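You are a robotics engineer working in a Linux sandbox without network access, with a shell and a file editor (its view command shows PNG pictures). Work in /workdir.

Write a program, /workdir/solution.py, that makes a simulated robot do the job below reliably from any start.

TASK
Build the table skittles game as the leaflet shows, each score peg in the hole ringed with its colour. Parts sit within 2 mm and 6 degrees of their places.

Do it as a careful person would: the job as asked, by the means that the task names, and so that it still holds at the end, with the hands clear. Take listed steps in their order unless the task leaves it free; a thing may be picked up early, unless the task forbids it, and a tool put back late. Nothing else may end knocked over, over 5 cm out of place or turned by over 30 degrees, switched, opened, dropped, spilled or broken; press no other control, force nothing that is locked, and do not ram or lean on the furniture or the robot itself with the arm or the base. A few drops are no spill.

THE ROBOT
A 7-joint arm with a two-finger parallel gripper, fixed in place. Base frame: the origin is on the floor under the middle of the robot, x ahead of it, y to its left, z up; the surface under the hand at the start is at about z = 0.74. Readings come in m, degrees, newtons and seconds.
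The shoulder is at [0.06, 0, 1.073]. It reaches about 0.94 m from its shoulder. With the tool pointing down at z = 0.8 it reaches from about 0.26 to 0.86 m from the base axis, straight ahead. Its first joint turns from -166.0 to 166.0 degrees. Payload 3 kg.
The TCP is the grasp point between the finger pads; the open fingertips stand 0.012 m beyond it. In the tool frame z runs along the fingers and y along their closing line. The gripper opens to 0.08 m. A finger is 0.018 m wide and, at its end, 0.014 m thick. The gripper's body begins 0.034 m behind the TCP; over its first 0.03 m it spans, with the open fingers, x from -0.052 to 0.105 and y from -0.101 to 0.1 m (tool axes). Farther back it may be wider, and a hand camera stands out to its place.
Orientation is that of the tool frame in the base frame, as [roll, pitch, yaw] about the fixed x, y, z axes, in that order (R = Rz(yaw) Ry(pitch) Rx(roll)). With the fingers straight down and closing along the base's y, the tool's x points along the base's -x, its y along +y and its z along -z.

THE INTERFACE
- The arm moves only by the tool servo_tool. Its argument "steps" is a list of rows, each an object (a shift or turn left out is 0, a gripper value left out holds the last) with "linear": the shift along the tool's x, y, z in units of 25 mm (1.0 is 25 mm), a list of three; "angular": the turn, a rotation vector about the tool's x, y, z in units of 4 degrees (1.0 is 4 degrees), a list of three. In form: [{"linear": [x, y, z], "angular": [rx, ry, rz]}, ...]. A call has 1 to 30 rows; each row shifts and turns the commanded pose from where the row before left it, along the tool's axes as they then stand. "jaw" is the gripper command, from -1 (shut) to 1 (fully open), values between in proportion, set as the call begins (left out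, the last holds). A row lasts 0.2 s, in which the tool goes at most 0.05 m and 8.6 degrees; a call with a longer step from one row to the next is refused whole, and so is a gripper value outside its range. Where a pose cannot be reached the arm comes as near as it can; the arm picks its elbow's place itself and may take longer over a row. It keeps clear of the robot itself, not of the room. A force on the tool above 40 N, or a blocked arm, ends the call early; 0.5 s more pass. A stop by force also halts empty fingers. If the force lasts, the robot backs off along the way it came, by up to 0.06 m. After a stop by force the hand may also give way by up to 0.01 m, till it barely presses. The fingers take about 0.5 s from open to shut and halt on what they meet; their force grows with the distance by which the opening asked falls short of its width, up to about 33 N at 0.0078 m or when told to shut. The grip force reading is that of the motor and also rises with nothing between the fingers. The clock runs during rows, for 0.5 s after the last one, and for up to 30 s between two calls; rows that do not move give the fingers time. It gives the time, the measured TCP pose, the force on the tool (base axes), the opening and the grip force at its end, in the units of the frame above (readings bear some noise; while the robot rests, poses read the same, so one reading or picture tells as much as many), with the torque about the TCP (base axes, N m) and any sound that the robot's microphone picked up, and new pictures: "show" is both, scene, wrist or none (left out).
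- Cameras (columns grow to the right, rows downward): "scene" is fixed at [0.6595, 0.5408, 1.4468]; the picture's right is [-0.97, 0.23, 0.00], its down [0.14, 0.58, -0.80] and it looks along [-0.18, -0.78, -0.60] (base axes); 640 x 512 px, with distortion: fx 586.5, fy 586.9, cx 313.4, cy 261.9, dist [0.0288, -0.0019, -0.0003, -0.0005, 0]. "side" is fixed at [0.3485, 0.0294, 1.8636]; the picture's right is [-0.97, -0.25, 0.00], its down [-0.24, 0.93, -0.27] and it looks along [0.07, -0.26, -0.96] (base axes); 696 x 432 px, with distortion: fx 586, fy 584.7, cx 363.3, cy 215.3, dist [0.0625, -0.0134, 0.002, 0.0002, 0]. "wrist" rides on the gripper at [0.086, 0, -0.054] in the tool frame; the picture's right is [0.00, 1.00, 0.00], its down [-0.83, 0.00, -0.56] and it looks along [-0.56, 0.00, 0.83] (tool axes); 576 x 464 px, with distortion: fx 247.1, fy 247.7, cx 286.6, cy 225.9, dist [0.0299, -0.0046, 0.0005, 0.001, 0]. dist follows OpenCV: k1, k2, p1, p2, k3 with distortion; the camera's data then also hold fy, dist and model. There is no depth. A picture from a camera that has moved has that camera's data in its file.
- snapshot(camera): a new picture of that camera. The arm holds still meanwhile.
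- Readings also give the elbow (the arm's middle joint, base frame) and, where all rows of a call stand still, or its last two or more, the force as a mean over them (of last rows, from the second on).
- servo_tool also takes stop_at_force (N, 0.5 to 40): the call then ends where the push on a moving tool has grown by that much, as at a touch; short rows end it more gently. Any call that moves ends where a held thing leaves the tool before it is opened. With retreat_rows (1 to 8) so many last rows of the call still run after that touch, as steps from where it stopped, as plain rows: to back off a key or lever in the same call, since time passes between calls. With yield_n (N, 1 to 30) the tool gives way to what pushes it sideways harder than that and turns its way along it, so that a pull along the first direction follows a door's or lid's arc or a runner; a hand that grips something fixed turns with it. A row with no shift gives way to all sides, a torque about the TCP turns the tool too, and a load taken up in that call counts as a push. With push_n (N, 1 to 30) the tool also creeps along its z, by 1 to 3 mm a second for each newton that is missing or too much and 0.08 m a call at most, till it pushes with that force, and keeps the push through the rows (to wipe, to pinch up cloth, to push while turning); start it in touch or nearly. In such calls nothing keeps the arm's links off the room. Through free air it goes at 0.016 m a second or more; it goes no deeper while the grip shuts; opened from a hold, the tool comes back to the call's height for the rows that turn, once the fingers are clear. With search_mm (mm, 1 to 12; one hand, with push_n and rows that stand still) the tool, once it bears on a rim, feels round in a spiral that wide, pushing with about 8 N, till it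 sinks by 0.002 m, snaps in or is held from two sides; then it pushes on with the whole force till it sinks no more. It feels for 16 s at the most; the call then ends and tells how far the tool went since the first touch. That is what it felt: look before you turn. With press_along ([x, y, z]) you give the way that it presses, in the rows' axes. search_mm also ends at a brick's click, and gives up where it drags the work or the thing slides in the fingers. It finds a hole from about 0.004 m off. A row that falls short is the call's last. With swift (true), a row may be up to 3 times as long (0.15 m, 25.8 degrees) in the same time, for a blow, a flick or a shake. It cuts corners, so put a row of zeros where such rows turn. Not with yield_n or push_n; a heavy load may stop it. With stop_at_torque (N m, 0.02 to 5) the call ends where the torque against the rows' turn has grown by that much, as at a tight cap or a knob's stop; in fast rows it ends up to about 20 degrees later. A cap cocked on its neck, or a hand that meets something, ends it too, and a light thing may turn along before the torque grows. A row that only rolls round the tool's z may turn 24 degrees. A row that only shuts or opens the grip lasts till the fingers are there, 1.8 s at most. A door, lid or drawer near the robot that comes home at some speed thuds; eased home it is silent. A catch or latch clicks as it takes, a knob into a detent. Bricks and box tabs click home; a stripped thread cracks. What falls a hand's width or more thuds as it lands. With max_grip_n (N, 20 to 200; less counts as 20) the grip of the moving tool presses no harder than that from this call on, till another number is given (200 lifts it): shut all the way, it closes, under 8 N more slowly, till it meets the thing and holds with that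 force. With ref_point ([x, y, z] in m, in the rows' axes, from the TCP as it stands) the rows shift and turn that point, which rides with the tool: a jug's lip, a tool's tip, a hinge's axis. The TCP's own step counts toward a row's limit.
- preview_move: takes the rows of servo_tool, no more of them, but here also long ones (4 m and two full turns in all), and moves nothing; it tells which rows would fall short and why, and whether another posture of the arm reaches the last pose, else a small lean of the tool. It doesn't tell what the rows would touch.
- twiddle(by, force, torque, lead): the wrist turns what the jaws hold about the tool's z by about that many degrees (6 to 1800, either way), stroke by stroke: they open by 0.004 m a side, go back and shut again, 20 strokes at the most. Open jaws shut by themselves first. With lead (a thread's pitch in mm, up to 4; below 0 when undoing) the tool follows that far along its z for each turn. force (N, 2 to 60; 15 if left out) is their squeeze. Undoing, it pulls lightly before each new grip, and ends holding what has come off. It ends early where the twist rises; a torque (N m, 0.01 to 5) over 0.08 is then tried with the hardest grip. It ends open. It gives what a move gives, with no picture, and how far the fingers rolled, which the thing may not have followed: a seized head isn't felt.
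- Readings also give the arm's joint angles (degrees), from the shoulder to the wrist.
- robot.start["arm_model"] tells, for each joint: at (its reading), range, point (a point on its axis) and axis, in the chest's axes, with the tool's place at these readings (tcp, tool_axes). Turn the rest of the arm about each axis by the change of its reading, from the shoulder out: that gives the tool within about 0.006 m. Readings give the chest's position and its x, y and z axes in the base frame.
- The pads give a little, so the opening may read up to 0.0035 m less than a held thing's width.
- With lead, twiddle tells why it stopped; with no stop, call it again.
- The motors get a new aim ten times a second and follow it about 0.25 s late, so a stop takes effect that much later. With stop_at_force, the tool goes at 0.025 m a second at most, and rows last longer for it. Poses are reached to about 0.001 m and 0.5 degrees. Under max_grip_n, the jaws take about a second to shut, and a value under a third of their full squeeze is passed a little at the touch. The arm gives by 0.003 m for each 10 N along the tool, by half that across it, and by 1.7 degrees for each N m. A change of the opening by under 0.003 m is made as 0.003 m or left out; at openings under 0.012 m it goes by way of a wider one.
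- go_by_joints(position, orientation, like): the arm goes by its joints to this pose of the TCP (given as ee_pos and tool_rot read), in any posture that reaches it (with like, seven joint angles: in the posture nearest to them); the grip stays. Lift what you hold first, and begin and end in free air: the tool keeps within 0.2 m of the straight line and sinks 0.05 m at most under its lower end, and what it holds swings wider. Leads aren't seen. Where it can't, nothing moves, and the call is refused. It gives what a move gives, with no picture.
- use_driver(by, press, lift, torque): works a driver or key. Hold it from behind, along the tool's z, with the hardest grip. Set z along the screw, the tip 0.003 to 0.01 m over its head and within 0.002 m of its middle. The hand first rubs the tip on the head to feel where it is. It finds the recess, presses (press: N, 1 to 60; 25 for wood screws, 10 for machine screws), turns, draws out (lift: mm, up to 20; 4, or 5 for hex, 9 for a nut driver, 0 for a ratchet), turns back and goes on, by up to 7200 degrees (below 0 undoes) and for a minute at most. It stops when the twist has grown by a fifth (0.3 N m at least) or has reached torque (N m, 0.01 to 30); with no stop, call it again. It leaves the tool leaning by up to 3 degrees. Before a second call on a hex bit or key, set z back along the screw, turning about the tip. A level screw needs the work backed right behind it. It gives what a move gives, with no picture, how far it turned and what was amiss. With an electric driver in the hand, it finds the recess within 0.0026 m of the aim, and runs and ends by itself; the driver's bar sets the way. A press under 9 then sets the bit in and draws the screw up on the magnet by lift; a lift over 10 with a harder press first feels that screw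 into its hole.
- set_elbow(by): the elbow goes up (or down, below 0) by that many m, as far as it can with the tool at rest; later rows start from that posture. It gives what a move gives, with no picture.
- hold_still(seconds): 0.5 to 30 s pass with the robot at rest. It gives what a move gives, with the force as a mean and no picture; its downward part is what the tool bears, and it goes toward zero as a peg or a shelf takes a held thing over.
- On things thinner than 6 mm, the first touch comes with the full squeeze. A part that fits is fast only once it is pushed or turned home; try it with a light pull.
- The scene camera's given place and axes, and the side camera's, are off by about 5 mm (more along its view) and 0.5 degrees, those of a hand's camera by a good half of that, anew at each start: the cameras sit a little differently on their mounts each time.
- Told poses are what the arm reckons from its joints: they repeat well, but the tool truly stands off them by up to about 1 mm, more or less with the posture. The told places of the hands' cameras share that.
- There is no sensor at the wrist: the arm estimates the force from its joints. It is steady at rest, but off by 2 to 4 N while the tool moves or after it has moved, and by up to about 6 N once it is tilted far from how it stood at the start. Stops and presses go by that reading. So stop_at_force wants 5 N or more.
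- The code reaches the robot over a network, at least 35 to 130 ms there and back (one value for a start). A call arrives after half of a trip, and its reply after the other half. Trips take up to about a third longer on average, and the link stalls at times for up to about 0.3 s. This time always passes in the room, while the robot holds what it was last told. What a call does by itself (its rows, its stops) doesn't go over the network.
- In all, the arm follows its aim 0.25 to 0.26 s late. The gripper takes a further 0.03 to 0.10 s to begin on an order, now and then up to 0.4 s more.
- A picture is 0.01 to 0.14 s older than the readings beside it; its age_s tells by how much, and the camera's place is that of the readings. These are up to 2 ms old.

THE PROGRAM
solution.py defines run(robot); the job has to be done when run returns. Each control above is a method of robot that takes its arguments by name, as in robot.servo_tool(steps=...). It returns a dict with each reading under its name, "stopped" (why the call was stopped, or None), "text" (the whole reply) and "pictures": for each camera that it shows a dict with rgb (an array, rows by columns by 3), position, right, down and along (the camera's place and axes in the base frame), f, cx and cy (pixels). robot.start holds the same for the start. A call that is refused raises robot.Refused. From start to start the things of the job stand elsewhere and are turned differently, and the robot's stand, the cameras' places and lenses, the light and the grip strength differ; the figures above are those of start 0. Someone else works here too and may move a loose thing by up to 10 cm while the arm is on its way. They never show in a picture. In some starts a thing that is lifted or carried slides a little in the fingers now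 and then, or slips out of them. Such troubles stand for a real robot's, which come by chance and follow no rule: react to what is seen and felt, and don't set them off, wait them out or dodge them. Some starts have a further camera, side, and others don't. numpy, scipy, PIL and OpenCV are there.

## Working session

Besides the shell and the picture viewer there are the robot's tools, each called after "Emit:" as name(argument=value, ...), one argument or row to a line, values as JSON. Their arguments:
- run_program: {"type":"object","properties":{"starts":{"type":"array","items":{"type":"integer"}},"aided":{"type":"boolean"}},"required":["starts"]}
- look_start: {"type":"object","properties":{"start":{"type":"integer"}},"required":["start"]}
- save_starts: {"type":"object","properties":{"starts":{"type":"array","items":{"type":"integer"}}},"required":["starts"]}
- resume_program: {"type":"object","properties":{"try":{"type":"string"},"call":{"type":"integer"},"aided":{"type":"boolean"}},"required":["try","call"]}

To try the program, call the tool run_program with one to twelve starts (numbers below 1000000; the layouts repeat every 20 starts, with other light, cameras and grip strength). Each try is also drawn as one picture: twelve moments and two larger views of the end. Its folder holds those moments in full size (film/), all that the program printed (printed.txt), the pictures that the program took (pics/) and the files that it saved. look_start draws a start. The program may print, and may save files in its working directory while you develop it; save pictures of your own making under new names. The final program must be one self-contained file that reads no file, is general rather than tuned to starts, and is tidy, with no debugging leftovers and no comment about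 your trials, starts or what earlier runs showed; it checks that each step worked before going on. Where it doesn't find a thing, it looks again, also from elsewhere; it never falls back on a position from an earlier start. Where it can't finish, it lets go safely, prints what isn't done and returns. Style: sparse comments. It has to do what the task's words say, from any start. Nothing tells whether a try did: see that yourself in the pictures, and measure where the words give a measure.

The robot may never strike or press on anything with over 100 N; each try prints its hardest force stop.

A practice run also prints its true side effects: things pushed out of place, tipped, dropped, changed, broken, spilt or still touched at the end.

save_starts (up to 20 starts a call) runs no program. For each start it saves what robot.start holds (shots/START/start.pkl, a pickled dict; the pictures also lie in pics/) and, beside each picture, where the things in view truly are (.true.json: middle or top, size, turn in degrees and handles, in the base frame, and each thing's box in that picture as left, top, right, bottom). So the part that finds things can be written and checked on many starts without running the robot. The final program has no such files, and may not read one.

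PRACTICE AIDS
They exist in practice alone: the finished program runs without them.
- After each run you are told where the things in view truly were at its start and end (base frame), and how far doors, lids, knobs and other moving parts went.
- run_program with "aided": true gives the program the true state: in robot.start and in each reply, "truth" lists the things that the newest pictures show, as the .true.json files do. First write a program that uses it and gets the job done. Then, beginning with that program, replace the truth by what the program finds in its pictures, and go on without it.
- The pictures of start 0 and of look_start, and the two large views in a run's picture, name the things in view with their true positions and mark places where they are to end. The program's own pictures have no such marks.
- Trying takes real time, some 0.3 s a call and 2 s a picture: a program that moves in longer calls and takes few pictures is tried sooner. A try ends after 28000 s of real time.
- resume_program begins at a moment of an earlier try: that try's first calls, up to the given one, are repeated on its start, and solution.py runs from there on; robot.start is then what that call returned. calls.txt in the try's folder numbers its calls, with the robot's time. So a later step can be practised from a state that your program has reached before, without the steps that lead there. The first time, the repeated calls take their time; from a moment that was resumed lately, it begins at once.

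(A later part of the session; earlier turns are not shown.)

```bash
cd /workdir && ls -la . dev dev/src runs && cat dev/mk.sh dev/lib.py && cat dev/src/a_geom.py dev/src/b_shapes.py
```

```text
.:
total 68
drwxr-xr-x  9 agent agent  4096 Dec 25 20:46 .
drwxr-xr-x 22 root  root   4096 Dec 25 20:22 ..
drwxr-xr-x  2 agent agent  4096 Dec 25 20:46 __pycache__
drwxr-xr-x  3 agent agent  4096 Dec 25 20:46 dev
drwxr-xr-x  2 agent agent  4096 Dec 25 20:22 pics
drwxr-xr-x  7 agent agent  4096 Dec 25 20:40 runs
drwxr-xr-x 22 agent agent  4096 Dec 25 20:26 shots
-rw-r--r--  1 agent agent 31648 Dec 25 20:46 solution.py
drwxr-xr-x  3 agent agent  4096 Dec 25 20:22 start0
drwxr-xr-x  2 agent agent  4096 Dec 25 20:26 v

dev:
total 68
drwxr-xr-x 3 agent agent 4096 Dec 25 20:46 .
drwxr-xr-x 9 agent agent 4096 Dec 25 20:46 ..
-rw-r--r-- 1 agent agent  276 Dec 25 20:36 cal0.pkl
-rw-r--r-- 1 agent agent 2698 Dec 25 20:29 exp0.py
-rw-r--r-- 1 agent agent 1940 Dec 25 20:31 head0.py
-rw-r--r-- 1 agent agent  192 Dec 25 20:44 lib.py
-rw-r--r-- 1 agent agent 1589 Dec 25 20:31 m1.py
-rw-r--r-- 1 agent agent 4511 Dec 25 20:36 m2.py
-rw-r--r-- 1 agent agent  959 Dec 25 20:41 m3.py
-rw-r--r-- 1 agent agent  560 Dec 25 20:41 m4.py
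-rwxr-xr-x 1 agent agent  130 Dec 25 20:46 mk.sh
drwxr-xr-x 2 agent agent 4096 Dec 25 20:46 src
-rw-r--r-- 1 agent agent  609 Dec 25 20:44 t_board.py
-rw-r--r-- 1 agent agent  471 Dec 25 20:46 t_ik.py
-rw-r--r-- 1 agent agent 1287 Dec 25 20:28 tri.py
-rw-r--r-- 1 agent agent  698 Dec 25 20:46 x_survey.py

dev/src:
total 48
drwxr-xr-x 2 agent agent 4096 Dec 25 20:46 .
drwxr-xr-x 3 agent agent 4096 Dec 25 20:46 ..
-rw-r--r-- 1 agent agent 3039 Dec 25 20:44 a_geom.py
-rw-r--r-- 1 agent agent 8724 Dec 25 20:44 b_shapes.py
-rw-r--r-- 1 agent agent 9617 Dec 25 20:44 c_view.py
-rw-r--r-- 1 agent agent 7681 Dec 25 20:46 e_arm.py
-rw-r--r-- 1 agent agent 1889 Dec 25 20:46 g_job.py

runs:
total 28
drwxr-xr-x 7 agent agent 4096 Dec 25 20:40 .
drwxr-xr-x 9 agent agent 4096 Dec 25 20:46 ..
drwxr-xr-x 3 agent agent 4096 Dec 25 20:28 002_start11
drwxr-xr-x 4 agent agent 4096 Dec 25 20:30 003_start0
drwxr-xr-x 4 agent agent 4096 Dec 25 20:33 004_start0
drwxr-xr-x 4 agent agent 4096 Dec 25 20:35 005_start0
drwxr-xr-x 4 agent agent 4096 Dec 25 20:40 006_start0
#!/bin/bash
cd /workdir/dev; cat src/[a-y]_*.py ${1:-src/z_run.py} > ../solution.py; python3 -m py_compile ../solution.py && date
import glob,pickle,json,sys,time
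for f in sorted(glob.glob('/workdir/dev/src/[a-y]_*.py')): exec(compile(open(f).read(),f,'exec'))
np.set_printoptions(suppress=True,precision=2,linewidth=180)
"""Builds the table skittles game in the order of its leaflet.

Lengths are in mm and angles in degrees. Poses are 4x4 matrices in the bench frame, which has its
origin on the table top under the middle of the board as first seen, x along the board, z up.
"""
import itertools

import cv2
import numpy as np
from numpy.linalg import inv, norm
from scipy import ndimage
from scipy.spatial.transform import Rotation

X, Y, Z = np.eye(3)


class Trouble(Exception):
    """A step did not go as planned."""


# ---------------------------------------------------------------- geometry

def unit(v):
    v = np.asarray(v, float)
    return v / np.maximum(norm(v, axis=-1, keepdims=True), 1e-12)


def pose(place, axes=np.eye(3)):
    T = np.eye(4)
    T[:3, :3], T[:3, 3] = axes, place
    return T


def shift(x=0.0, y=0.0, z=0.0):
    return pose((x, y, z))


def motion(v):
    """The pose given by a shift and a rotation vector."""
    return pose(v[:3], cv2.Rodrigues(np.radians(np.asarray(v[3:6], float)))[0])


def spin(axis, angle):
    return motion(np.r_[0, 0, 0, np.asarray(axis, float) * angle])


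def twist(T):
    """The inverse of motion."""
    return np.r_[T[:3, 3], Rotation.from_matrix(T[:3, :3]).as_rotvec(degrees=True)]


def apply(T, points):
    return np.asarray(points, float) @ T[:3, :3].T + T[:3, 3]


def angle(a, b):
    return np.degrees(np.arccos(np.clip(unit(a) @ unit(b), -1, 1)))


def heading(v):
    return np.degrees(np.arctan2(v[1], v[0]))


def bearing(degrees):
    return np.array([np.cos(np.radians(degrees)), np.sin(np.radians(degrees)), 0])


def wrap(degrees, period=360):
    return (degrees + period / 2) % period - period / 2


def frame_of(place, z, y):
    """The pose with this z axis and its y axis as near to y as can be."""
    z = unit(z)
    x = unit(np.cross(y, z))
    return pose(place, np.c_[x, np.cross(z, x), z])


def swing(a, b):
    """The shortest turn that takes direction a to direction b."""
    axis = np.cross(a, b)
    if norm(axis) < 1e-9:
        axis = np.cross(a, X if abs(unit(a)[0]) < 0.9 else Y)
    return spin(unit(axis), angle(a, b))


def about(point, T):
    """The turn T made about this point."""
    return pose(point) @ T @ pose(-np.asarray(point))


def blend(A, B, share):
    T = A @ motion(twist(inv(A) @ B) * share)
    T[:3, 3] = A[:3, 3] + (B[:3, 3] - A[:3, 3]) * share
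    return T


def corners(low, high):
    return np.array(list(itertools.product(*zip(low, high))), float)


def box_distance(points, low, high):
    """Signed distance of points from a box."""
    d = np.maximum(np.subtract(low, points), np.subtract(points, high))
    return norm(np.maximum(d, 0), axis=-1) + np.minimum(d.max(-1), 0)


def box_skin(low, high, step):
    ticks = [np.linspace(a, b, int(np.ceil((b - a) / step)) + 1) for a, b in zip(low, high)]
    grid = np.stack(np.meshgrid(*ticks, indexing="ij"), -1).reshape(-1, 3)
    return grid[box_distance(grid, low, high) > -1e-6]


def ramp(value, low, high):
    return np.clip((value - low) / (high - low), 0, 1)


# ---------------------------------------------------------------- shapes

class Shape:
    """A rigid shape. Its contour is a set of points, each with the direction across the edge."""

    def unhidden(self, points, eye):
        steps = np.r_[1.5, 2.5, np.arange(4, 60, 2.5)]
        rays = points[:, None] + unit(eye - points)[:, None] * steps[:, None]
        return self.depth(rays).max(1) < 0.15

    def outline(self, eye):
        """The edges seen from eye: points, directions across them, and which are silhouette."""
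        points, across, rim = self.edges(eye)
        keep = self.unhidden(points, eye)
        return points[keep], across[keep], rim[keep]


def facing_edges(points, first, second, eye):
    """For edges between two faces: which are seen, the direction across, which are silhouette."""
    sight = unit(eye - points)
    a, b = (first * sight).sum(1), (second * sight).sum(1)
    across = unit(np.cross(np.cross(first, second), sight))
    across *= np.where((across * (first + second)).sum(1) < 0, -1, 1)[:, None]
    return (a > 0) | (b > 0), across, (a > 0) != (b > 0)


class Turned(Shape):
    """A shape turned on a lathe about z; the profile lists (radius, height) from the foot up."""
    round = True

    def __init__(self, profile, bands=()):
        self.profile = p = np.array(profile, float)
        self.height, self.radius = p[-1, 1], p[:, 0].max()
        self.middle = np.array([0, 0, self.height / 2])
        side = unit(np.c_[np.diff(p[:, 1]), -np.diff(p[:, 0])])
        flank = []
        for a, b, n in zip(p, p[1:], side):
            count = max(1, round(norm(b - a) / 2))
            flank += [np.r_[a + (b - a) * (i + 0.5) / count, n] for i in range(count)]
        self.flank = np.array(flank)
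        normals = np.vstack([[0, -1], side, [0, 1]])
        rings = []
        for (r, z), a, b in zip(p, normals, normals[1:]):
            if a[0] * b[1] - a[1] * b[0] > 0.02 and r > 1:
                for t in np.linspace(0, 360, int(r * 3) + 4, endpoint=False):
                    e = bearing(t)
                    rings.append([e * r + Z * z, e * a[0] + Z * a[1], e * b[0] + Z * b[1],
                                  X * (z in bands)])
        self.rings = np.array(rings).transpose(1, 0, 2)
        spokes = np.array([bearing(t) for t in range(0, 360, 30)])
        rows = np.vstack([self.flank[::2, :2], p])
        self.skin = np.vstack([spokes * r + Z * z for r, z in rows])
        self.hulls = [np.vstack([spokes * r + Z * z for r, z in p[i:i + 2]])
                      for i in range(len(p) - 1)]

    def depth(self, points):
        z = points[..., 2]
        r = np.interp(z, self.profile[:, 1], self.profile[:, 0])
        inside = r - np.hypot(points[..., 0], points[..., 1])
        return np.minimum(inside, np.minimum(z, self.height - z))

    def edges(self, eye):
        r, z, out, up = self.flank.T
        cos = (r * out + up * (z - eye[2])) / np.maximum(out * np.hypot(*eye[:2]), 1e-9)
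        seen = np.tile(abs(cos) < 1, 2)
        t = np.arccos(np.clip(cos, -1, 1))
        t = np.arctan2(eye[1], eye[0]) + np.r_[t, -t]
        r, z, out, up = np.tile(self.flank.T, 2)
        points = np.c_[r * np.cos(t), r * np.sin(t), z][seen]
        normals = np.c_[out * np.cos(t), out * np.sin(t), up][seen]
        ring, first, second, painted = self.rings
        shown, across, rim = facing_edges(ring, first, second, eye)
        keep = rim | (shown & (painted[:, 0] > 0))
        return (np.vstack([points, ring[keep]]), np.vstack([normals, across[keep]]),
                np.r_[np.ones(len(points), bool), rim[keep]])


class Block(Shape):
    """A box standing on z = 0, with bevelled edges and with boxes cut out of it."""
    round = False

    def __init__(self, size, step, bevel=0.0, cuts=()):
        self.size = np.array(size, float)
        self.low, self.high = self.size * [-0.5, -0.5, 0], self.size * [0.5, 0.5, 1]
        self.height, self.middle = size[2], np.array([0, 0, size[2] / 2])
        self.cuts, self.bevel = cuts, bevel
        self.skin = box_skin(self.low, self.high, 4.5)
        self.hulls = [corners(self.low, self.high)]
        found = []
        planes = [sorted({v[k] for box in [(self.low, self.high), *cuts] for v in box})
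                  for k in range(3)]
        for k, (i, j) in enumerate([(1, 2), (0, 2), (0, 1)]):
            count = max(4, round(self.size[k] / step))
            for a, b in itertools.product(planes[i], planes[j]):
                line = np.zeros((count, 3))
                line[:, i], line[:, j] = a, b
                line[:, k] = np.linspace(self.low[k] + 1.5, self.high[k] - 1.5, count)
                outward = [(np.eye(3)[i] * s, np.eye(3)[j] * t) for s in (1, -1) for t in (1, -1)]
                solid = np.array([self.depth(line - 0.1 * (u + v)) > 0 for u, v in outward])
                for n in np.flatnonzero(solid.sum(0) == 1):
                    found.append([line[n], *outward[solid[:, n].argmax()]])
        points, first, second = np.array(found).transpose(1, 0, 2)
        if bevel:
            slant = unit(first + second)
            points = np.vstack([points - bevel * second, points - bevel * first])
            first, second = np.vstack([first, second]), np.vstack([slant, slant])
        self.creases = points, first, second

    def depth(self, points):
        def into(low, high):
            d = np.minimum(points - low, high - points)
            return np.minimum(np.minimum(d[..., 0], d[..., 1]), d[..., 2])
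        inside = into(self.low + self.bevel / 2, self.high - self.bevel / 2) + self.bevel / 2 * 0
        if not self.bevel:
            for low, high in self.cuts:
                inside = np.minimum(inside, -into(np.array(low), np.array(high)))
            return inside
        return inside if points.ndim == 3 else into(self.low, self.high)

    def edges(self, eye):
        shown, across, rim = facing_edges(*self.creases, eye)
        keep = rim if self.bevel else shown
        return self.creases[0][keep], across[keep], rim[keep]


MAT_TOP, BOARD_TOP = 9.0, 27.0
SOCKETS = [(105 * a, 80 * b) for a, b in ((-1, 1), (1, 1), (-1, -1), (1, -1))]
RINGED = {"blue peg": (-78, 56), "red peg": (-78, -56)}
TOP_HOLE = (-66, 0)
SPOTS = [(25 + 27 * (i + j), 27 * (i - j)) for i in (-1, 0, 1) for j in (-1, 0, 1)]


class Board(Shape):
    """The marks on the board's face; across each, the picture grows brighter."""
    middle = np.array([0, 0, BOARD_TOP])
    low, high = np.array([-124, -99, MAT_TOP]), np.array([124, 99, BOARD_TOP])
    hulls = [corners(low, high)]
    skin = box_skin(low, high, 6)

    def __init__(self):
        discs = [(TOP_HOLE, 4.25, 14)]
        for x, y in RINGED.values():
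            discs += [((x, y), 8.5, 24)] + [((x + 13 * i, y), 3.2, 10) for i in (1, 2, 3)]
        marks = [(np.r_[c, BOARD_TOP] + bearing(t) * r, bearing(t))
                 for c, r, n in discs for t in np.linspace(0, 360, n, endpoint=False)]
        marks += [(np.r_[c, BOARD_TOP] + bearing(t) * 11.2 + bearing(t + 90) * s, bearing(t))
                  for c in SOCKETS for t in (0, 90, 180, 270) for s in np.linspace(-9, 9, 7)]
        self.points, self.across = np.array(marks).transpose(1, 0, 2)

    def outline(self, eye):
        tangent = np.cross(Z, self.across)
        across = unit(np.cross(tangent, eye - self.points))
        return self.points, across, np.zeros(len(across), bool)


SKITTLE = np.array([(8, 0), (8.2, 4), (9.5, 17), (10, 21), (5.2, 42), (7.5, 50), (7.5, 58), (4, 62)])
PEG = Turned([(2.2, 0), (3, 1), (3, 9.99), (5, 10), (6, 11), (6, 51), (4.2, 53)])
GROOVES = [((5, -4.2, 10), (12, 4.2, 49)), ((-4.2, 5, 10), (4.2, 12, 49))]
BOARD = Board()
SHAPES = {
    "post": Block((22, 22, 48), 2.5, cuts=GROOVES),
    "long rail": Block((199, 8, 28), 3.5, bevel=0.8),
    "short rail": Block((149, 8, 28), 3.5, bevel=0.8),
    "king": Turned(SKITTLE * [1, 73 / 62]),
    "skittle": Turned(SKITTLE),
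    "blue peg": PEG,
    "red peg": PEG,
    "top": Turned([(0.5, 0), (4, 4), (4, 10), (17, 18), (17, 23), (5, 27), (5, 51), (3.5, 53)],
                  bands=(18, 23)),
}


def hand_boxes(width):
    """The hand as boxes in the tool frame: six for the fingers, then body, camera and wrist."""
    w = width / 2
    finger = [((-9.2, w, -7.5), (9.2, w + 14.3, 11.5)), ((-10, w + 3, -15), (10, w + 21, -5)),
              ((-10.7, w + 9, -34), (10.7, w + 26.5, -13))]
    mirrored = [((a[0], -b[1], a[2]), (b[0], -a[1], b[2])) for a, b in finger]
    return np.array(finger + mirrored + [
        ((-19, -102, -110), (19, 102, -34)), ((-53, -16, -81), (-19, 16, -44)),
        ((80, -14, -82), (98, 14, -49)), ((19, -14, -98), (108, 14, -62)),
        ((-45, -45, -260), (45, 45, -105))], float)
```

```bash
cd /workdir && cat dev/src/c_view.py dev/src/e_arm.py
```

```text
# ---------------------------------------------------------------- pictures

def told_camera(picture):
    axes = np.c_[picture["right"], picture["down"], picture["along"]]
    return pose(np.array(picture["position"]) * 1000, Rotation.from_matrix(axes).as_matrix())


def sample(image, uv, border=cv2.BORDER_REPLICATE, how=cv2.INTER_LINEAR):
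    """The image's values at a 2-d array of pixel places."""
    uv = np.clip(uv, -3000, 3000).astype(np.float32)
    return cv2.remap(image, uv, None, how, borderMode=border)


class View:
    """A picture and where it was taken from."""

    def __init__(self, picture, camera, tool=None, width=0.0):
        self.picture, self.camera, self.tool, self.width = picture, camera, tool, width
        self.rgb = np.asarray(picture["rgb"], np.float32) / 255
        self.free = np.zeros(self.rgb.shape[:2], np.uint8)
        self.free[3:-3, 3:-3] = 1
        if tool is not None:
            boxes = hand_boxes(width)[:7]
            boxes[6, 0, 2] = -50
            for low, high in boxes:
                self.paint(self.free, apply(tool, corners(low - 0.7, high + 0.7)), 0)

    @property
    def eye(self):
        return self.camera[:3, 3]

    def lens(self, q):
        """Pixel places of points given in the camera's frame."""
        p = self.picture
        k1, k2, p1, p2, k3 = p.get("dist", np.zeros(5))
        depth = np.maximum(q[..., 2], 1)
        x, y = q[..., 0] / depth, q[..., 1] / depth
        r = np.minimum(x * x + y * y, 3)
        gain = 1 + r * (k1 + r * (k2 + r * k3))
        xy = np.clip(x * y, -3, 3)
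        u = x * gain + 2 * p1 * xy + p2 * (r + 2 * np.minimum(x * x, 3))
        v = y * gain + 2 * p2 * xy + p1 * (r + 2 * np.minimum(y * y, 3))
        return np.stack([u * p["f"] + p["cx"], v * p.get("fy", p["f"]) + p["cy"]], -1)

    def pixels(self, points):
        return self.lens((points - self.eye) @ self.camera[:3, :3])

    def paint(self, image, points, value):
        """Fills the convex hull of the points' images."""
        uv = np.clip(self.pixels(points), -3000, 3000)
        hull = cv2.convexHull(np.round(uv * 8).astype(np.int32))
        cv2.fillConvexPoly(image, hull, value, shift=3)

    def at(self, image, uv):
        flat = np.reshape(uv, (-1, 1, 2))
        if not len(flat):
            return np.zeros(uv.shape[:-1] + image.shape[2:], image.dtype)
        how = cv2.INTER_NEAREST if image.dtype == np.uint8 else cv2.INTER_LINEAR
        values = sample(image, uv if uv.ndim == 3 else flat, cv2.BORDER_CONSTANT, how)
        return values.reshape(uv.shape[:-1] + image.shape[2:])

    def clear_of(self, place, others):
        """Where the picture is covered neither by the hand nor by things nearer than place."""
        free = self.free.copy()
        limit = norm(place - self.eye)
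        for shape, T in others:
            middle = apply(T, shape.middle)
            if norm(middle - self.eye) < limit and (middle - self.eye) @ self.camera[:3, 2] > 20:
                for hull in shape.hulls:
                    self.paint(free, apply(T, hull), 0)
        return cv2.erode(free, np.ones((3, 3), np.uint8))


def edge_profiles(view, uv, normal, reach, polarity):
    """How strong an edge lies at each offset along the normals."""
    offsets = np.arange(-reach - 2, reach + 2.01, 0.25)
    along = normal[:, ::-1] * [1, -1]
    line = uv[:, None] + normal[:, None] * offsets[:, None]
    colour = sum(sample(view.rgb, line + along[:, None] * k, how=cv2.INTER_CUBIC)
                 for k in (-0.8, 0, 0.8)) / 3
    slope = ndimage.gaussian_filter1d(colour, 2.0, axis=1, order=1) * 4
    if polarity is None:
        strength = np.maximum(slope[..., 1], 0) * 1.7
    else:
        grey = slope.mean(-1, keepdims=True)
        strength = norm(grey + (slope - grey) * 2, axis=-1)
    return offsets, strength, line


def fit(shape, views, placed, sigma, reaches, masks=None, tint=None):
    """Fits a shape's edges to pictures.

    placed(x, view) is the shape's pose in the camera's frame; sigma is the prior spread of x.
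    Returns x and, for each view, the share of edge points that found an edge and their number.
    """
    sigma = np.asarray(sigma, float)
    x = np.zeros(len(sigma))
    masks = masks or [view.free for view in views]
    for reach in reaches:
        slopes, strengths, owner = [], [], []
        for k, (view, mask) in enumerate(zip(views, masks)):
            T = placed(x, view)
            points, across, rim = shape.outline(inv(T)[:3, 3])
            uv = view.lens(apply(T, points))
            keep = view.at(mask, uv) > 0
            if not keep.any():
                continue
            points, across, rim, uv = points[keep], across[keep], rim[keep], uv[keep]
            sight = points - inv(T)[:3, 3]
            along = view.lens(apply(T, points + 0.05 * unit(np.cross(sight, across)))) - uv
            normal = unit(along[:, ::-1] * [1, -1])
            outward = view.lens(apply(T, points + 0.05 * across)) - uv
            normal *= np.sign((normal * outward).sum(1) + 1e-12)[:, None]
            moved = [view.lens(apply(placed(x + d, view), points)) for d in np.eye(len(x)) * 0.01]
            slopes.append(np.stack([((m - uv) * normal).sum(1) * 100 for m in moved], 1))
            offsets, strength, line = edge_profiles(view, uv, normal, reach, tint)
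            if tint is not None:
                like = view.at(view.likeness(tint), line)
                inner, outer = np.roll(like, 6, 1), np.roll(like, -6, 1)
                gate = (0.15 + 0.85 * inner) * (1 - 0.6 * outer)
                strength = strength * np.where(rim[:, None], gate, np.maximum(inner, outer) * 0.7 + 0.1)
            strengths.append(strength)
            owner.append(np.full(len(uv), k))
        if not slopes:
            return x, np.zeros(len(views)), np.zeros(len(views))
        J, S, owner = np.vstack(slopes), np.vstack(strengths), np.concatenate(owner)
        before, peak, after = S[:, 7:-9], S[:, 8:-8], S[:, 9:-7]
        where = offsets[8:-8] + 0.125 * np.clip(
            (before - after) / np.minimum(before - 2 * peak + after, -1e-9), -1, 1)
        worth = np.where((peak >= before) & (peak > after), peak / (peak + 0.04), 0)
        step, rows = np.zeros(len(x)), np.arange(len(J))
        for spread in reach * np.array([0.7, 0.5, 0.35, 0.25, 0.2]):
            miss = where - (J @ step)[:, None]
            vote = worth / (1 + (miss / spread) ** 2)
            best = vote.argmax(1)
            weight = vote[rows, best] * worth[rows, best] / (1 + (miss[rows, best] / spread) ** 2)
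            weight = weight / (0.35 * max(reach, 1.5)) ** 2
            step = np.linalg.solve(J.T @ (J * weight[:, None]) + np.diag(sigma ** -2),
                                   J.T @ (weight * where[rows, best]) - x / sigma ** 2)
        x = x + step
    met = (ramp(worth, 0.12, 0.35) * (abs(where - (J @ step)[:, None]) < 0.7)).max(1)
    count = np.bincount(owner, minlength=len(views))
    return x, np.bincount(owner, met, len(views)) / np.maximum(count, 1), count


def ground_map(view, centre, half, step, height):
    """The picture as seen from straight above, at this height."""
    ticks = np.arange(-half, half + step / 2, step)
    x, y = np.meshgrid(centre[0] + ticks, centre[1] + ticks)
    uv = view.pixels(np.stack([x, y, np.full_like(x, height)], -1))
    return sample(view.rgb, uv), view.at(view.free, uv)


def board_pattern(step, yaw):
    """Brightness and redness of the board from above, turned by yaw."""
    fine = np.full((361, 361, 2), (0.3, 0), np.float32)
    fine[81:280, 56:305] = 0.85, 0
    for x, y in SOCKETS:
        fine[169 + y:192 + y, 169 + x:192 + x, 0] = 0.4
    for (x, y), redness in zip(RINGED.values(), (-1, 1)):
        cv2.circle(fine, (180 + x, 180 + y), 8, (0.35, redness), -1)
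        for i in range(4):
            cv2.circle(fine, (180 + x + 13 * i, 180 + y), 3, (0.1, 0), -1)
    mask = np.zeros((361, 361, 1), np.float32)
    mask[63:298, 32:329] = 1
    half = int(185 / step)
    M = cv2.getRotationMatrix2D((180, 180), -yaw, 1 / step)
    M[:, 2] += half - 180
    fine = np.dstack([cv2.GaussianBlur(fine, (0, 0), step * 0.6), mask])
    return cv2.warpAffine(fine, M, (2 * half + 1,) * 2)


def spot_board(view, centre, half, height, step):
    """The likeliest pose of the board within half of centre, and how well it matches."""
    rgb, free = ground_map(view, centre, half + 185, step, height)
    grey = rgb.mean(-1)
    grey = np.where(free > 0, grey, grey[free > 0].mean() if free.any() else 0).astype(np.float32)
    redness = (rgb[..., 0] - rgb[..., 1:].max(-1)).clip(0) - (rgb[..., 2] - rgb[..., 0]).clip(0)
    redness = (redness - cv2.blur(redness, (int(60 / step),) * 2)) * free

    def match(yaw):
        light, red, mask = cv2.split(board_pattern(step, yaw))
        light = (light - (light * mask).sum() / mask.sum()) * mask
        mean, power, cross, rings = (cv2.matchTemplate(a, b, cv2.TM_CCORR) for a, b in (
            (grey, mask), (grey * grey, mask), (grey, light), (redness, red)))
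        spread = np.sqrt(np.maximum(power - mean ** 2 / mask.sum(), mask.sum() * 0.01))
        score = cross / spread / norm(light) + np.clip(rings / abs(red).sum(), -0.2, 0.2)
        row, column = np.unravel_index(score.argmax(), score.shape)
        return score[row, column], yaw, (np.array([column, row]) - (len(score) - 1) / 2) * step

    best = max(map(match, range(0, 360, 6)), key=lambda m: m[0])
    score, yaw, offset = max(map(match, best[1] + np.arange(-4, 5)), key=lambda m: m[0])
    return pose(np.r_[centre[:2] + offset, height - BOARD_TOP]) @ spin(Z, yaw), score


# ---------------------------------------------------------------- the arm

DOWN = np.diag([-1.0, 1, -1, 1])
CRUISE = 165.0


def hand_pose(place, yaw, lean=(0, 0, 0)):
    """The tool pointing down with its camera looking along the heading yaw, then leant over."""
    return motion(np.r_[place, lean]) @ spin(Z, yaw) @ DOWN


def lean_and_yaw(T):
    lean = swing(-Z, T[:3, 2])
    return twist(lean)[3:], heading(-(inv(lean) @ T)[:3, 0])


class Chain:
    """The arm's kinematics in the base frame, for many postures at once."""

    def __init__(self, start):
        model = start["arm_model"]
        chest = pose(np.array(start["chest position"]) * 1000, np.array(start["chest axes"]).T)
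        self.zero, self.limits = np.array(model["at"]), np.array(model["range"], float)
        self.points = apply(chest, np.array(model["point"]) * 1000)
        self.axes = unit(np.array(model["axis"]) @ chest[:3, :3].T)
        self.tool = chest @ pose(np.array(model["tcp"]) * 1000, np.array(model["tool_axes"]).T)
        self.cross = np.array([np.cross(np.eye(3), a) for a in self.axes])
        self.shoulder = self.points[0]

    def forward(self, q):
        """Tool axes, tool place, and each joint's axis and point."""
        R, p = np.tile(np.eye(3), (len(q), 1, 1)), np.zeros((len(q), 3))
        axes, points = [], []
        for t, a, o, K in zip(np.radians(q - self.zero).T, self.axes, self.points, self.cross):
            axes.append(R @ a)
            points.append(R @ o + p)
            t = t[:, None, None]
            R = R @ (np.eye(3) + np.sin(t) * K + (1 - np.cos(t)) * (K @ K))
            p = points[-1] - R @ o
        return R @ self.tool[:3, :3], R @ self.tool[:3, 3] + p, np.stack(axes, 1), np.stack(points, 1)

    def natural(self, T):
        turn = heading(T[:3, 3] - 200 * T[:3, 2] - self.shoulder)
        middle = self.limits[6].mean()
        return np.array([turn, 25, 0, 110, 0, 45, middle + wrap(turn - lean_and_yaw(T)[1] - middle)])

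    def solve(self, poses, seeds=None):
        """Postures for these poses, and whether they reach them."""
        poses = np.array(poses)
        q = np.array([self.natural(T) for T in poses] if seeds is None else seeds, float)
        low, high = self.limits[:, 0] + 5, self.limits[:, 1] - 5
        low[3] = 29
        for i in range(40):
            q = np.clip(q, low, high)
            R, p, axes, points = self.forward(q)
            error = np.c_[(poses[:, :3, 3] - p) / 400,
                          Rotation.from_matrix(poses[:, :3, :3] @ R.transpose(0, 2, 1)).as_rotvec()]
            J = np.concatenate([np.cross(axes, p[:, None] - points) / 400, axes], 2)
            solver = J @ inv(J.transpose(0, 2, 1) @ J + np.eye(6) * 3e-4)
            ease = (ramp(-q, -low - 25, -low) - ramp(q, high - 25, high)) * 8
            ease[:, 2] -= q[:, 2] * 0.15
            ease = np.radians(ease) * (i < 30)
            dq = ease + (solver @ (error - (ease[:, None] @ J)[:, 0])[..., None])[..., 0]
            dq = np.degrees(dq)
            q = q + dq / np.maximum(abs(dq).max(1, keepdims=True) / 20, 1)
        return q, (norm(error[:, :3], axis=1) < 1 / 400) & (norm(error[:, 3:], axis=1) < 0.006)


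class Arm:
    """Moves the tool to poses in the bench frame and takes pictures."""

    def __init__(self, robot):
        self.robot, self.chain = robot, Chain(robot.start)
        self.frame = np.eye(4)
        self.read(robot.start)
        self.aim = self.reached
        self.mount = inv(self.reached) @ told_camera(robot.start["pictures"]["wrist"])
        self.opening = 80.0

    def read(self, reply):
        self.reply = reply
        turn = Rotation.from_euler("xyz", reply["tool_rot"], degrees=True)
        self.reached = pose(np.array(reply["ee_pos"]) * 1000, turn.as_matrix())
        self.joints = np.array(reply["joint angles"])
        self.width = reply["width"] * 1000

    @property
    def tool(self):
        return inv(self.frame) @ self.reached

    @property
    def goal(self):
        return inv(self.frame) @ self.aim

    @property
    def force(self):
        return np.array(self.reply.get("mean force", self.reply["wrist_force"])) @ self.frame[:3, :3]

    @property
    def shoulder(self):
        return apply(inv(self.frame), self.chain.shoulder)

    def solve(self, poses, seeds=None):
        return self.chain.solve([self.frame @ T for T in poses], seeds)

    def follow(self, path, opening=None, look=False, rest=1, **options):
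        """Runs through the poses, one row each. Returns why the arm stopped early, if it did."""
        path = [self.frame @ T for T in path]
        path += [path[-1] if path else self.aim] * rest
        if opening is not None:
            self.opening = opening
            options["jaw"] = float(np.clip(opening / 40 - 1, -1, 1))
        while path:
            rows = []
            for T in path[:30]:
                step = twist(inv(self.aim) @ T)
                rows.append({"linear": (step[:3] / 25).tolist(), "angular": (step[3:] / 4).tolist()})
                self.aim = T
            path = path[30:]
            self.read(self.robot.servo_tool(
                steps=rows, show="wrist" if look and not path else "none", **options))
            if self.reply["stopped"]:
                self.aim = self.reached
                return self.reply["stopped"]
        return None

    def line(self, A, B, step=40.0, yaw_turn=None):
        """Poses from A to B, at most step apart."""
        (lean_a, yaw_a), (lean_b, yaw_b) = lean_and_yaw(A), lean_and_yaw(B)
        turn = wrap(yaw_b - yaw_a) if yaw_turn is None else yaw_turn
        count = int(max(norm(B[:3, 3] - A[:3, 3]) / step, (abs(turn) + norm(lean_b - lean_a)) / 8)) + 1
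        return [hand_pose(A[:3, 3] + (B[:3, 3] - A[:3, 3]) * s, yaw_a + turn * s,
                          lean_a + (lean_b - lean_a) * s) for s in np.arange(1, count + 1) / count]

    def move(self, T, step=40.0, **options):
        return self.follow(self.line(self.goal, T, step), **options)

    def travel(self, T, height=CRUISE, look=False, opening=None):
        """Goes to T by way of a safe height, turning the wrist the way that its joint allows."""
        A, B = self.goal, T.copy()
        A[2, 3], B[2, 3] = max(A[2, 3], height), max(B[2, 3], height)
        q, now = self.solve([B])[0][0], self.joints
        likely = (q[0] + q[2] - q[6]) - (now[0] + now[2] - now[6])
        turn = likely + wrap(lean_and_yaw(B)[1] - lean_and_yaw(A)[1] - likely)
        path = self.line(self.goal, A) + self.line(A, B, yaw_turn=turn) + self.line(B, T)
        stopped = self.follow(path, opening, look, rest=2)
        if stopped or not self.near(T):
            print("TRAVEL", stopped, twist(inv(T) @ self.tool), self.joints, q)
            self.aim = self.reached
            raise Trouble("the arm did not get where it was sent")

    def near(self, T):
        miss = twist(inv(T) @ self.tool)
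        return norm(miss[:3]) < 4 and norm(miss[3:]) < 2.5

    def view(self):
        """The hand camera's picture from the present pose."""
        if "wrist" not in self.reply["pictures"]:
            self.follow([], look=True)
        return View(self.reply["pictures"]["wrist"], self.tool @ self.mount, self.tool, self.width)

    def sight(self, target, yaw, tilt, distance):
        """The tool pose from which the camera looks at target along this heading and tilt."""
        along = bearing(yaw) * np.sin(np.radians(tilt)) - Z * np.cos(np.radians(tilt))
        down = np.cross(along, bearing(yaw + 90))
        return frame_of(target - along * distance, along, down) @ inv(self.mount)

    def outward(self, place):
        return heading(place - self.shoulder)
```

```bash
cd /workdir && cat dev/src/g_job.py dev/x_survey.py
```

```text
# ---------------------------------------------------------------- the job

class Job:
    def __init__(self, robot):
        self.robot, self.arm = robot, Arm(robot)

    def look_at(self, target, yaw, tilt, distance):
        """Takes a picture of target from the reachable pose nearest to the one asked."""
        arm = self.arm
        off = wrap(arm.outward(target) - yaw)
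        ways = sorted(itertools.product((0, 0.3, 0.6, 1), (0, 10, 20, 30, -10)),
                      key=lambda w: abs(w[0] * off) * 0.3 + abs(w[1]))
        poses = [arm.sight(target, yaw + a * off, tilt + b, distance) for a, b in ways]
        for T, reached in zip(poses, arm.solve(poses)[1]):
            if reached and norm(T[:2, 3] - arm.shoulder[:2]) > 300:
                arm.travel(T, look=True)
                return arm.view()
        raise Trouble("no pose to look from")

    def find_board(self):
        arm = self.arm
        found = [spot_board(View(p, told_camera(p)), np.array([300, 0]), 750, 767, 4)
                 for name, p in self.robot.start["pictures"].items() if name != "wrist"]
        arm.frame, score = max(found, key=lambda f: f[1])
        view = self.look_at(BOARD.middle, 90, 20, 260)
        T, score = spot_board(view, np.zeros(2), 60, BOARD_TOP, 1.5)
        print("board", score, twist(T))
        arm.frame = arm.frame @ T
        views = [self.look_at(BOARD.middle, 90 + a, b, c) for a, b, c in
                 ((0, 12, 210), (-75, 25, 190), (-30, 45, 190), (20, 28, 160), (75, 40, 200), (125, 22, 210))]
        self.cal = views
        x, met, count = fit(BOARD, views, lambda x, v: inv(v.camera @ motion(x[6:])) @ motion(x[:6]),
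                            [5, 5, 5, 0.1, 0.1, 2, 3, 3, 3, 0.5, 0.5, 0.5], (8, 5, 3, 1.5, 1.5))
        print(x.round(2), met.round(2), count)
        arm.frame, arm.mount = arm.frame @ motion(x[:6]), arm.mount @ motion(x[6:])

def run(robot):
    import pickle
    np.set_printoptions(suppress=True,precision=2,linewidth=180)
    job=Job(robot);job.find_board();arm=job.arm
    views=[]
    for row,(y,tilt,d) in enumerate(((-90,20,300),(90,25,280))):
        for x in np.array([-430,-310,-170,0,170,290,400,490])[::1-2*row]:
            try:
                v=job.look_at(np.array([x,y,20.]),90,tilt,d);views.append((v.picture,v.camera,v.tool,v.width))
                print(x,y,arm.joints,arm.solve([arm.tool])[0][0].round())
            except Trouble as e: print(x,y,e)
    pickle.dump(dict(views=views,frame=arm.frame,mount=arm.mount,start={k:v for k,v in robot.start.items() if k!='pictures'}),open('survey.pkl','wb'))
```

Emit:
run_program(
  starts=[0,9],
)

```text
start 0: the program ran to its end; ended at 64 s after 23 calls; force stops 0; side effects: none; picture: runs/007_start0/film.png
truly, at the start (base frame, m): skittle table middle [0.414, -0.272, 0.758], turned -135.0 degrees; corner post middle [0.79, -0.016, 0.764], turned 18.0 degrees; corner post middle [0.672, 0.014, 0.773], turned 140.0 degrees; corner post middle [0.624, -0.162, 0.773], turned 133.0 degrees; corner post middle [0.617, -0.235, 0.773], turned 82.0 degrees; long rail middle [0.499, 0.025, 0.766], turned -135.0 degrees; short rail middle [0.686, -0.044, 0.763], turned 46.0 degrees; long rail middle [0.528, -0.005, 0.766], turned -135.0 degrees; short rail middle [0.588, -0.064, 0.766], turned -135.0 degrees; small skittle middle [0.156, -0.322, 0.78], turned -163.0 degrees; small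 skittle middle [0.257, -0.404, 0.78], turned 66.0 degrees; small skittle middle [0.12, -0.591, 0.771], turned 107.0 degrees; small skittle middle [0.011, -0.493, 0.771], turned 180.0 degrees; king skittle middle [0.207, -0.311, 0.786], turned 67.0 degrees; small skittle middle [0.175, -0.633, 0.771], turned -109.0 degrees; small skittle middle [0.187, -0.38, 0.78], turned 30.0 degrees
truly, at the end (base frame, m): skittle table middle [0.414, -0.272, 0.758], turned -135.0 degrees; corner post middle [0.79, -0.016, 0.764], turned 18.0 degrees; corner post middle [0.672, 0.014, 0.773], turned 140.0 degrees; corner post middle [0.624, -0.162, 0.773], turned 133.0 degrees; corner post middle [0.617, -0.235, 0.773], turned 82.0 degrees; long rail middle [0.499, 0.025, 0.766], turned -135.0 degrees; short rail middle [0.686, -0.044, 0.763], turned 46.0 degrees; long rail middle [0.528, -0.005, 0.766], turned -135.0 degrees; short rail middle [0.588, -0.064, 0.766], turned -135.0 degrees; small skittle middle [0.156, -0.322, 0.78], turned -163.0 degrees; small skittle middle [0.257, -0.404, 0.78], turned 66.0 degrees; small skittle middle [0.12, -0.591, 0.771], turned 107.0 degrees; small skittle middle [0.011, -0.493, 0.771], turned 180.0 degrees; king skittle middle [0.207, -0.311, 0.786], turned 67.0 degrees; small skittle middle [0.175, -0.633, 0.771], turned -109.0 degrees; small skittle middle [0.187, -0.38, 0.78], turned 30.0 degrees
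board 1.0670877 [ 8.25 -3.75  0.    0.    0.    0.  ]
[ 1.76  2.35  0.1   0.    0.06 -0.12 -2.42  0.73  0.05 -0.29  0.05  0.15] [1. 1. 1. 1. 1. 1.] [178 199 223 211 220 231]
-430 -90 [-22.   20.1  33.2 110.4   1.   60.8  54.8] [  8.  17.   1. 110.  13.  62.  47.]
-310 -90 [-30.3   3.5  31.5 129.7  10.1  57.7  40.1] [  0.   3.   0. 130.  12.  58.  39.]
-170 -90 [-35.4 -12.1  23.1 145.8  14.3  58.6  22.8] [-13. -11.   0. 146.   9.  58.  27.]
0 -90 [-46.7 -22.9  11.4 156.3   7.4  60.6   3.9] [-36. -23.   0. 157.   3.  60.   8.]
170 -90 [-59.1 -20.3  -3.2 154.5  -6.1  59.7 -13.2] [-62. -20.  -0. 155.  -5.  60. -14.]
290 -90 [-65.5 -11.6 -12.5 146.  -12.   58.2 -25. ] [-78. -11.  -0. 146.  -9.  58. -27.]
400 -90 [-69.6  -0.3 -19.2 133.6 -11.8  57.7 -36.5] [-88.  -0.  -0. 134. -12.  58. -37.]
490 -90 [-73.4  10.6 -22.7 120.8  -8.3  58.7 -46.3] [-95.  10.  -1. 121. -13.  59. -43.]
490 90 [-73.2  29.7 -13.8  95.4   0.5  62.7 -40.7] [-85.  29.  -0.  95.  -7.  63. -36.]
400 90 [-66.8  20.6 -12.8 109.1  -1.2  58.5 -33.5] [-78.  20.  -0. 109.  -6.  59. -30.]
290 90 [-59.4  12.3 -10.1 120.9  -2.4  55.6 -23.1] [-69.  12.  -0. 121.  -5.  56. -21.]
170 90 [-51.7   6.5  -5.5 128.5  -2.   54.2 -11.1] [-57.   6.  -0. 129.  -3.  54. -11.]
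0 90 [-40.8   5.4   2.5 130.1   0.8  54.    6. ] [-38.   5.   0. 130.   1.  54.   6.]
-170 90 [-33.6  12.5  13.1 120.7   1.1  55.9  23.6] [-21.  12.   0. 121.   4.  56.  21.]
-310 90 [-23.8  23.9  16.  104.6  -1.1  60.2  36.8] [-10.  23.   0. 105.   6.  60.  32.]
-430 90 [-14.1  37.8  16.3  82.6  -3.7  67.8  46. ] [-2. 37.  0. 83.  7. 68. 40.]

start 9: the program ran to its end; ended at 63 s after 23 calls; force stops 0; side effects: none; picture: runs/007_start9/film.png
truly, at the start (base frame, m): skittle table middle [0.343, 0.484, 0.758], turned -45.0 degrees; corner post middle [0.094, 0.757, 0.773], turned 22.0 degrees; corner post middle [0.089, 0.846, 0.751], turned -146.0 degrees; corner post middle [0.161, 0.653, 0.773], turned -51.0 degrees; corner post middle [0.259, 0.71, 0.773], turned -83.0 degrees; long rail middle [0.046, 0.569, 0.766], turned -45.0 degrees; short rail middle [0.08, 0.653, 0.766], turned 134.0 degrees; long rail middle [0.076, 0.599, 0.766], turned -45.0 degrees; short rail middle [0.026, 0.755, 0.744], turned -137.0 degrees; small skittle middle [0.498, 0.174, 0.78], turned 102.0 degrees; small skittle middle [0.351, 0.225, 0.78], turned 92.0 degrees; small skittle middle [0.541, 0.315, 0.78], turned 77.0 degrees; small skittle middle [0.595, 0.261, 0.78], turned -71.0 degrees; king skittle middle [0.303, 0.271, 0.786], turned -156.0 degrees; small skittle middle [0.625, 0.223, 0.78], turned 126.0 degrees; small skittle middle [0.586, 0.185, 0.78], turned 115.0 degrees
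truly, at the end (base frame, m): skittle table middle [0.343, 0.484, 0.758], turned -45.0 degrees; corner post middle [0.094, 0.757, 0.773], turned 22.0 degrees; corner post middle [0.089, 0.846, 0.751], turned -146.0 degrees; corner post middle [0.161, 0.653, 0.773], turned -51.0 degrees; corner post middle [0.259, 0.71, 0.773], turned -83.0 degrees; long rail middle [0.046, 0.569, 0.766], turned -45.0 degrees; short rail middle [0.08, 0.653, 0.766], turned 134.0 degrees; long rail middle [0.076, 0.599, 0.766], turned -45.0 degrees; short rail middle [0.026, 0.755, 0.744], turned -137.0 degrees; small skittle middle [0.498, 0.174, 0.78], turned 102.0 degrees; small skittle middle [0.351, 0.225, 0.78], turned 92.0 degrees; small skittle middle [0.541, 0.315, 0.78], turned 77.0 degrees; small skittle middle [0.595, 0.261, 0.78], turned -71.0 degrees; king skittle middle [0.303, 0.271, 0.786], turned -156.0 degrees; small skittle middle [0.625, 0.223, 0.78], turned 126.0 degrees; small skittle middle [0.586, 0.185, 0.78], turned 115.0 degrees
board 1.0906634 [ 6.75 -2.25  0.    0.    0.    1.  ]
[-3.74  2.02  1.05 -0.07  0.01 -0.43  4.52  0.88  2.1   0.01 -0.19  0.23] [0.95 0.99 0.97 0.93 0.91 0.99] [178 195 222 216 225 233]
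-430 -90 [95.1 40.1  0.7 73.1 11.  76.1 47. ] [95. 40.  0. 73. 11. 76. 47.]
-310 -90 [ 91.8  22.9  -3.1 100.6  12.2  67.3  37.9] [ 89.  23.   0. 101.  11.  67.  39.]
-170 -90 [ 84.9   8.8  -6.2 121.1  10.2  62.4  27.7] [ 78.   9.   0. 121.   9.  62.  29.]
0 -90 [ 74.7  -2.9 -12.9 135.6   4.3  61.   14.2] [ 62.  -3.   0. 136.   5.  61.  14.]
170 -90 [ 63.   -6.5 -21.9 139.2  -3.4  61.2  -1.6] [ 41.  -6.  -0. 139.  -1.  61.  -4.]
290 -90 [ 55.2  -2.7 -28.5 135.   -6.2  61.2 -14.6] [ 27.  -2.  -0. 135.  -5.  61. -16.]
400 -90 [ 54.3   6.  -39.7 126.6  -3.6  61.4 -28.7] [ 15.   5.  -0. 126.  -8.  62. -26.]
490 -90 [ 46.1  15.9 -40.8 116.4   1.7  62.8 -40.7] [  8.  12.  -0. 116.  -9.  63. -33.]
490 90 [ 39.7  40.4 -32.6  83.2  16.5  70.5 -39.6] [ 15.  36.  -0.  83.  -5.  69. -28.]
400 90 [ 48.7  32.4 -32.   95.4  13.9  65.8 -32.2] [ 22.  28.  -0.  96.  -4.  65. -21.]
290 90 [ 57.8  25.6 -29.9 104.4  11.3  62.7 -21.6] [ 31.  23.  -0. 104.  -2.  62. -13.]
170 90 [ 67.5  22.1 -27.8 108.7  10.8  61.5 -10.4] [ 42.  20.  -0. 109.  -0.  61.  -3.]
0 90 [ 78.3  23.9 -22.9 104.9  12.4  62.7   4.7] [ 58.  22.   0. 105.   2.  62.  11.]
-170 90 [ 86.1  33.5 -18.1  89.   15.   68.2  18.3] [71. 32.  0. 89.  5. 67. 24.]
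-310 90 [ 88.5  49.5 -13.1  61.   15.6  78.6  30. ] [81. 49.  0. 61.  5. 78. 34.]
-430 90 [ 96.3  60.5 -13.   44.4  10.9  75.3  42.3] [91. 60. -0. 45. -1. 75. 46.]
```

```bash
cd /workdir && sed -i '/print(x,y,arm.joints/d' dev/x_survey.py && sed -i '/print("board", score/d' dev/src/g_job.py && dev/mk.sh x_survey.py && ls -la runs/007_start0
```

```text
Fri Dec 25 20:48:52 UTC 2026
total 13952
drwxr-xr-x 4 agent agent     4096 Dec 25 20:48 .
drwxr-xr-x 9 agent agent     4096 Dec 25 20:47 ..
-rw-r--r-- 1 agent agent      472 Jan  1  1970 calls.txt
drwxr-xr-x 2 agent agent     4096 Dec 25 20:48 film
-rw-r--r-- 1 agent agent  1383861 Jan  1  1970 film.png
drwxr-xr-x 2 agent agent     4096 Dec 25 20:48 pics
-rw-r--r-- 1 agent agent     1585 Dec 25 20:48 printed.txt
-rw-r--r-- 1 agent agent    31648 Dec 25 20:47 solution.py
-rw-r--r-- 1 agent agent 12843762 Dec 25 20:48 survey.pkl
```

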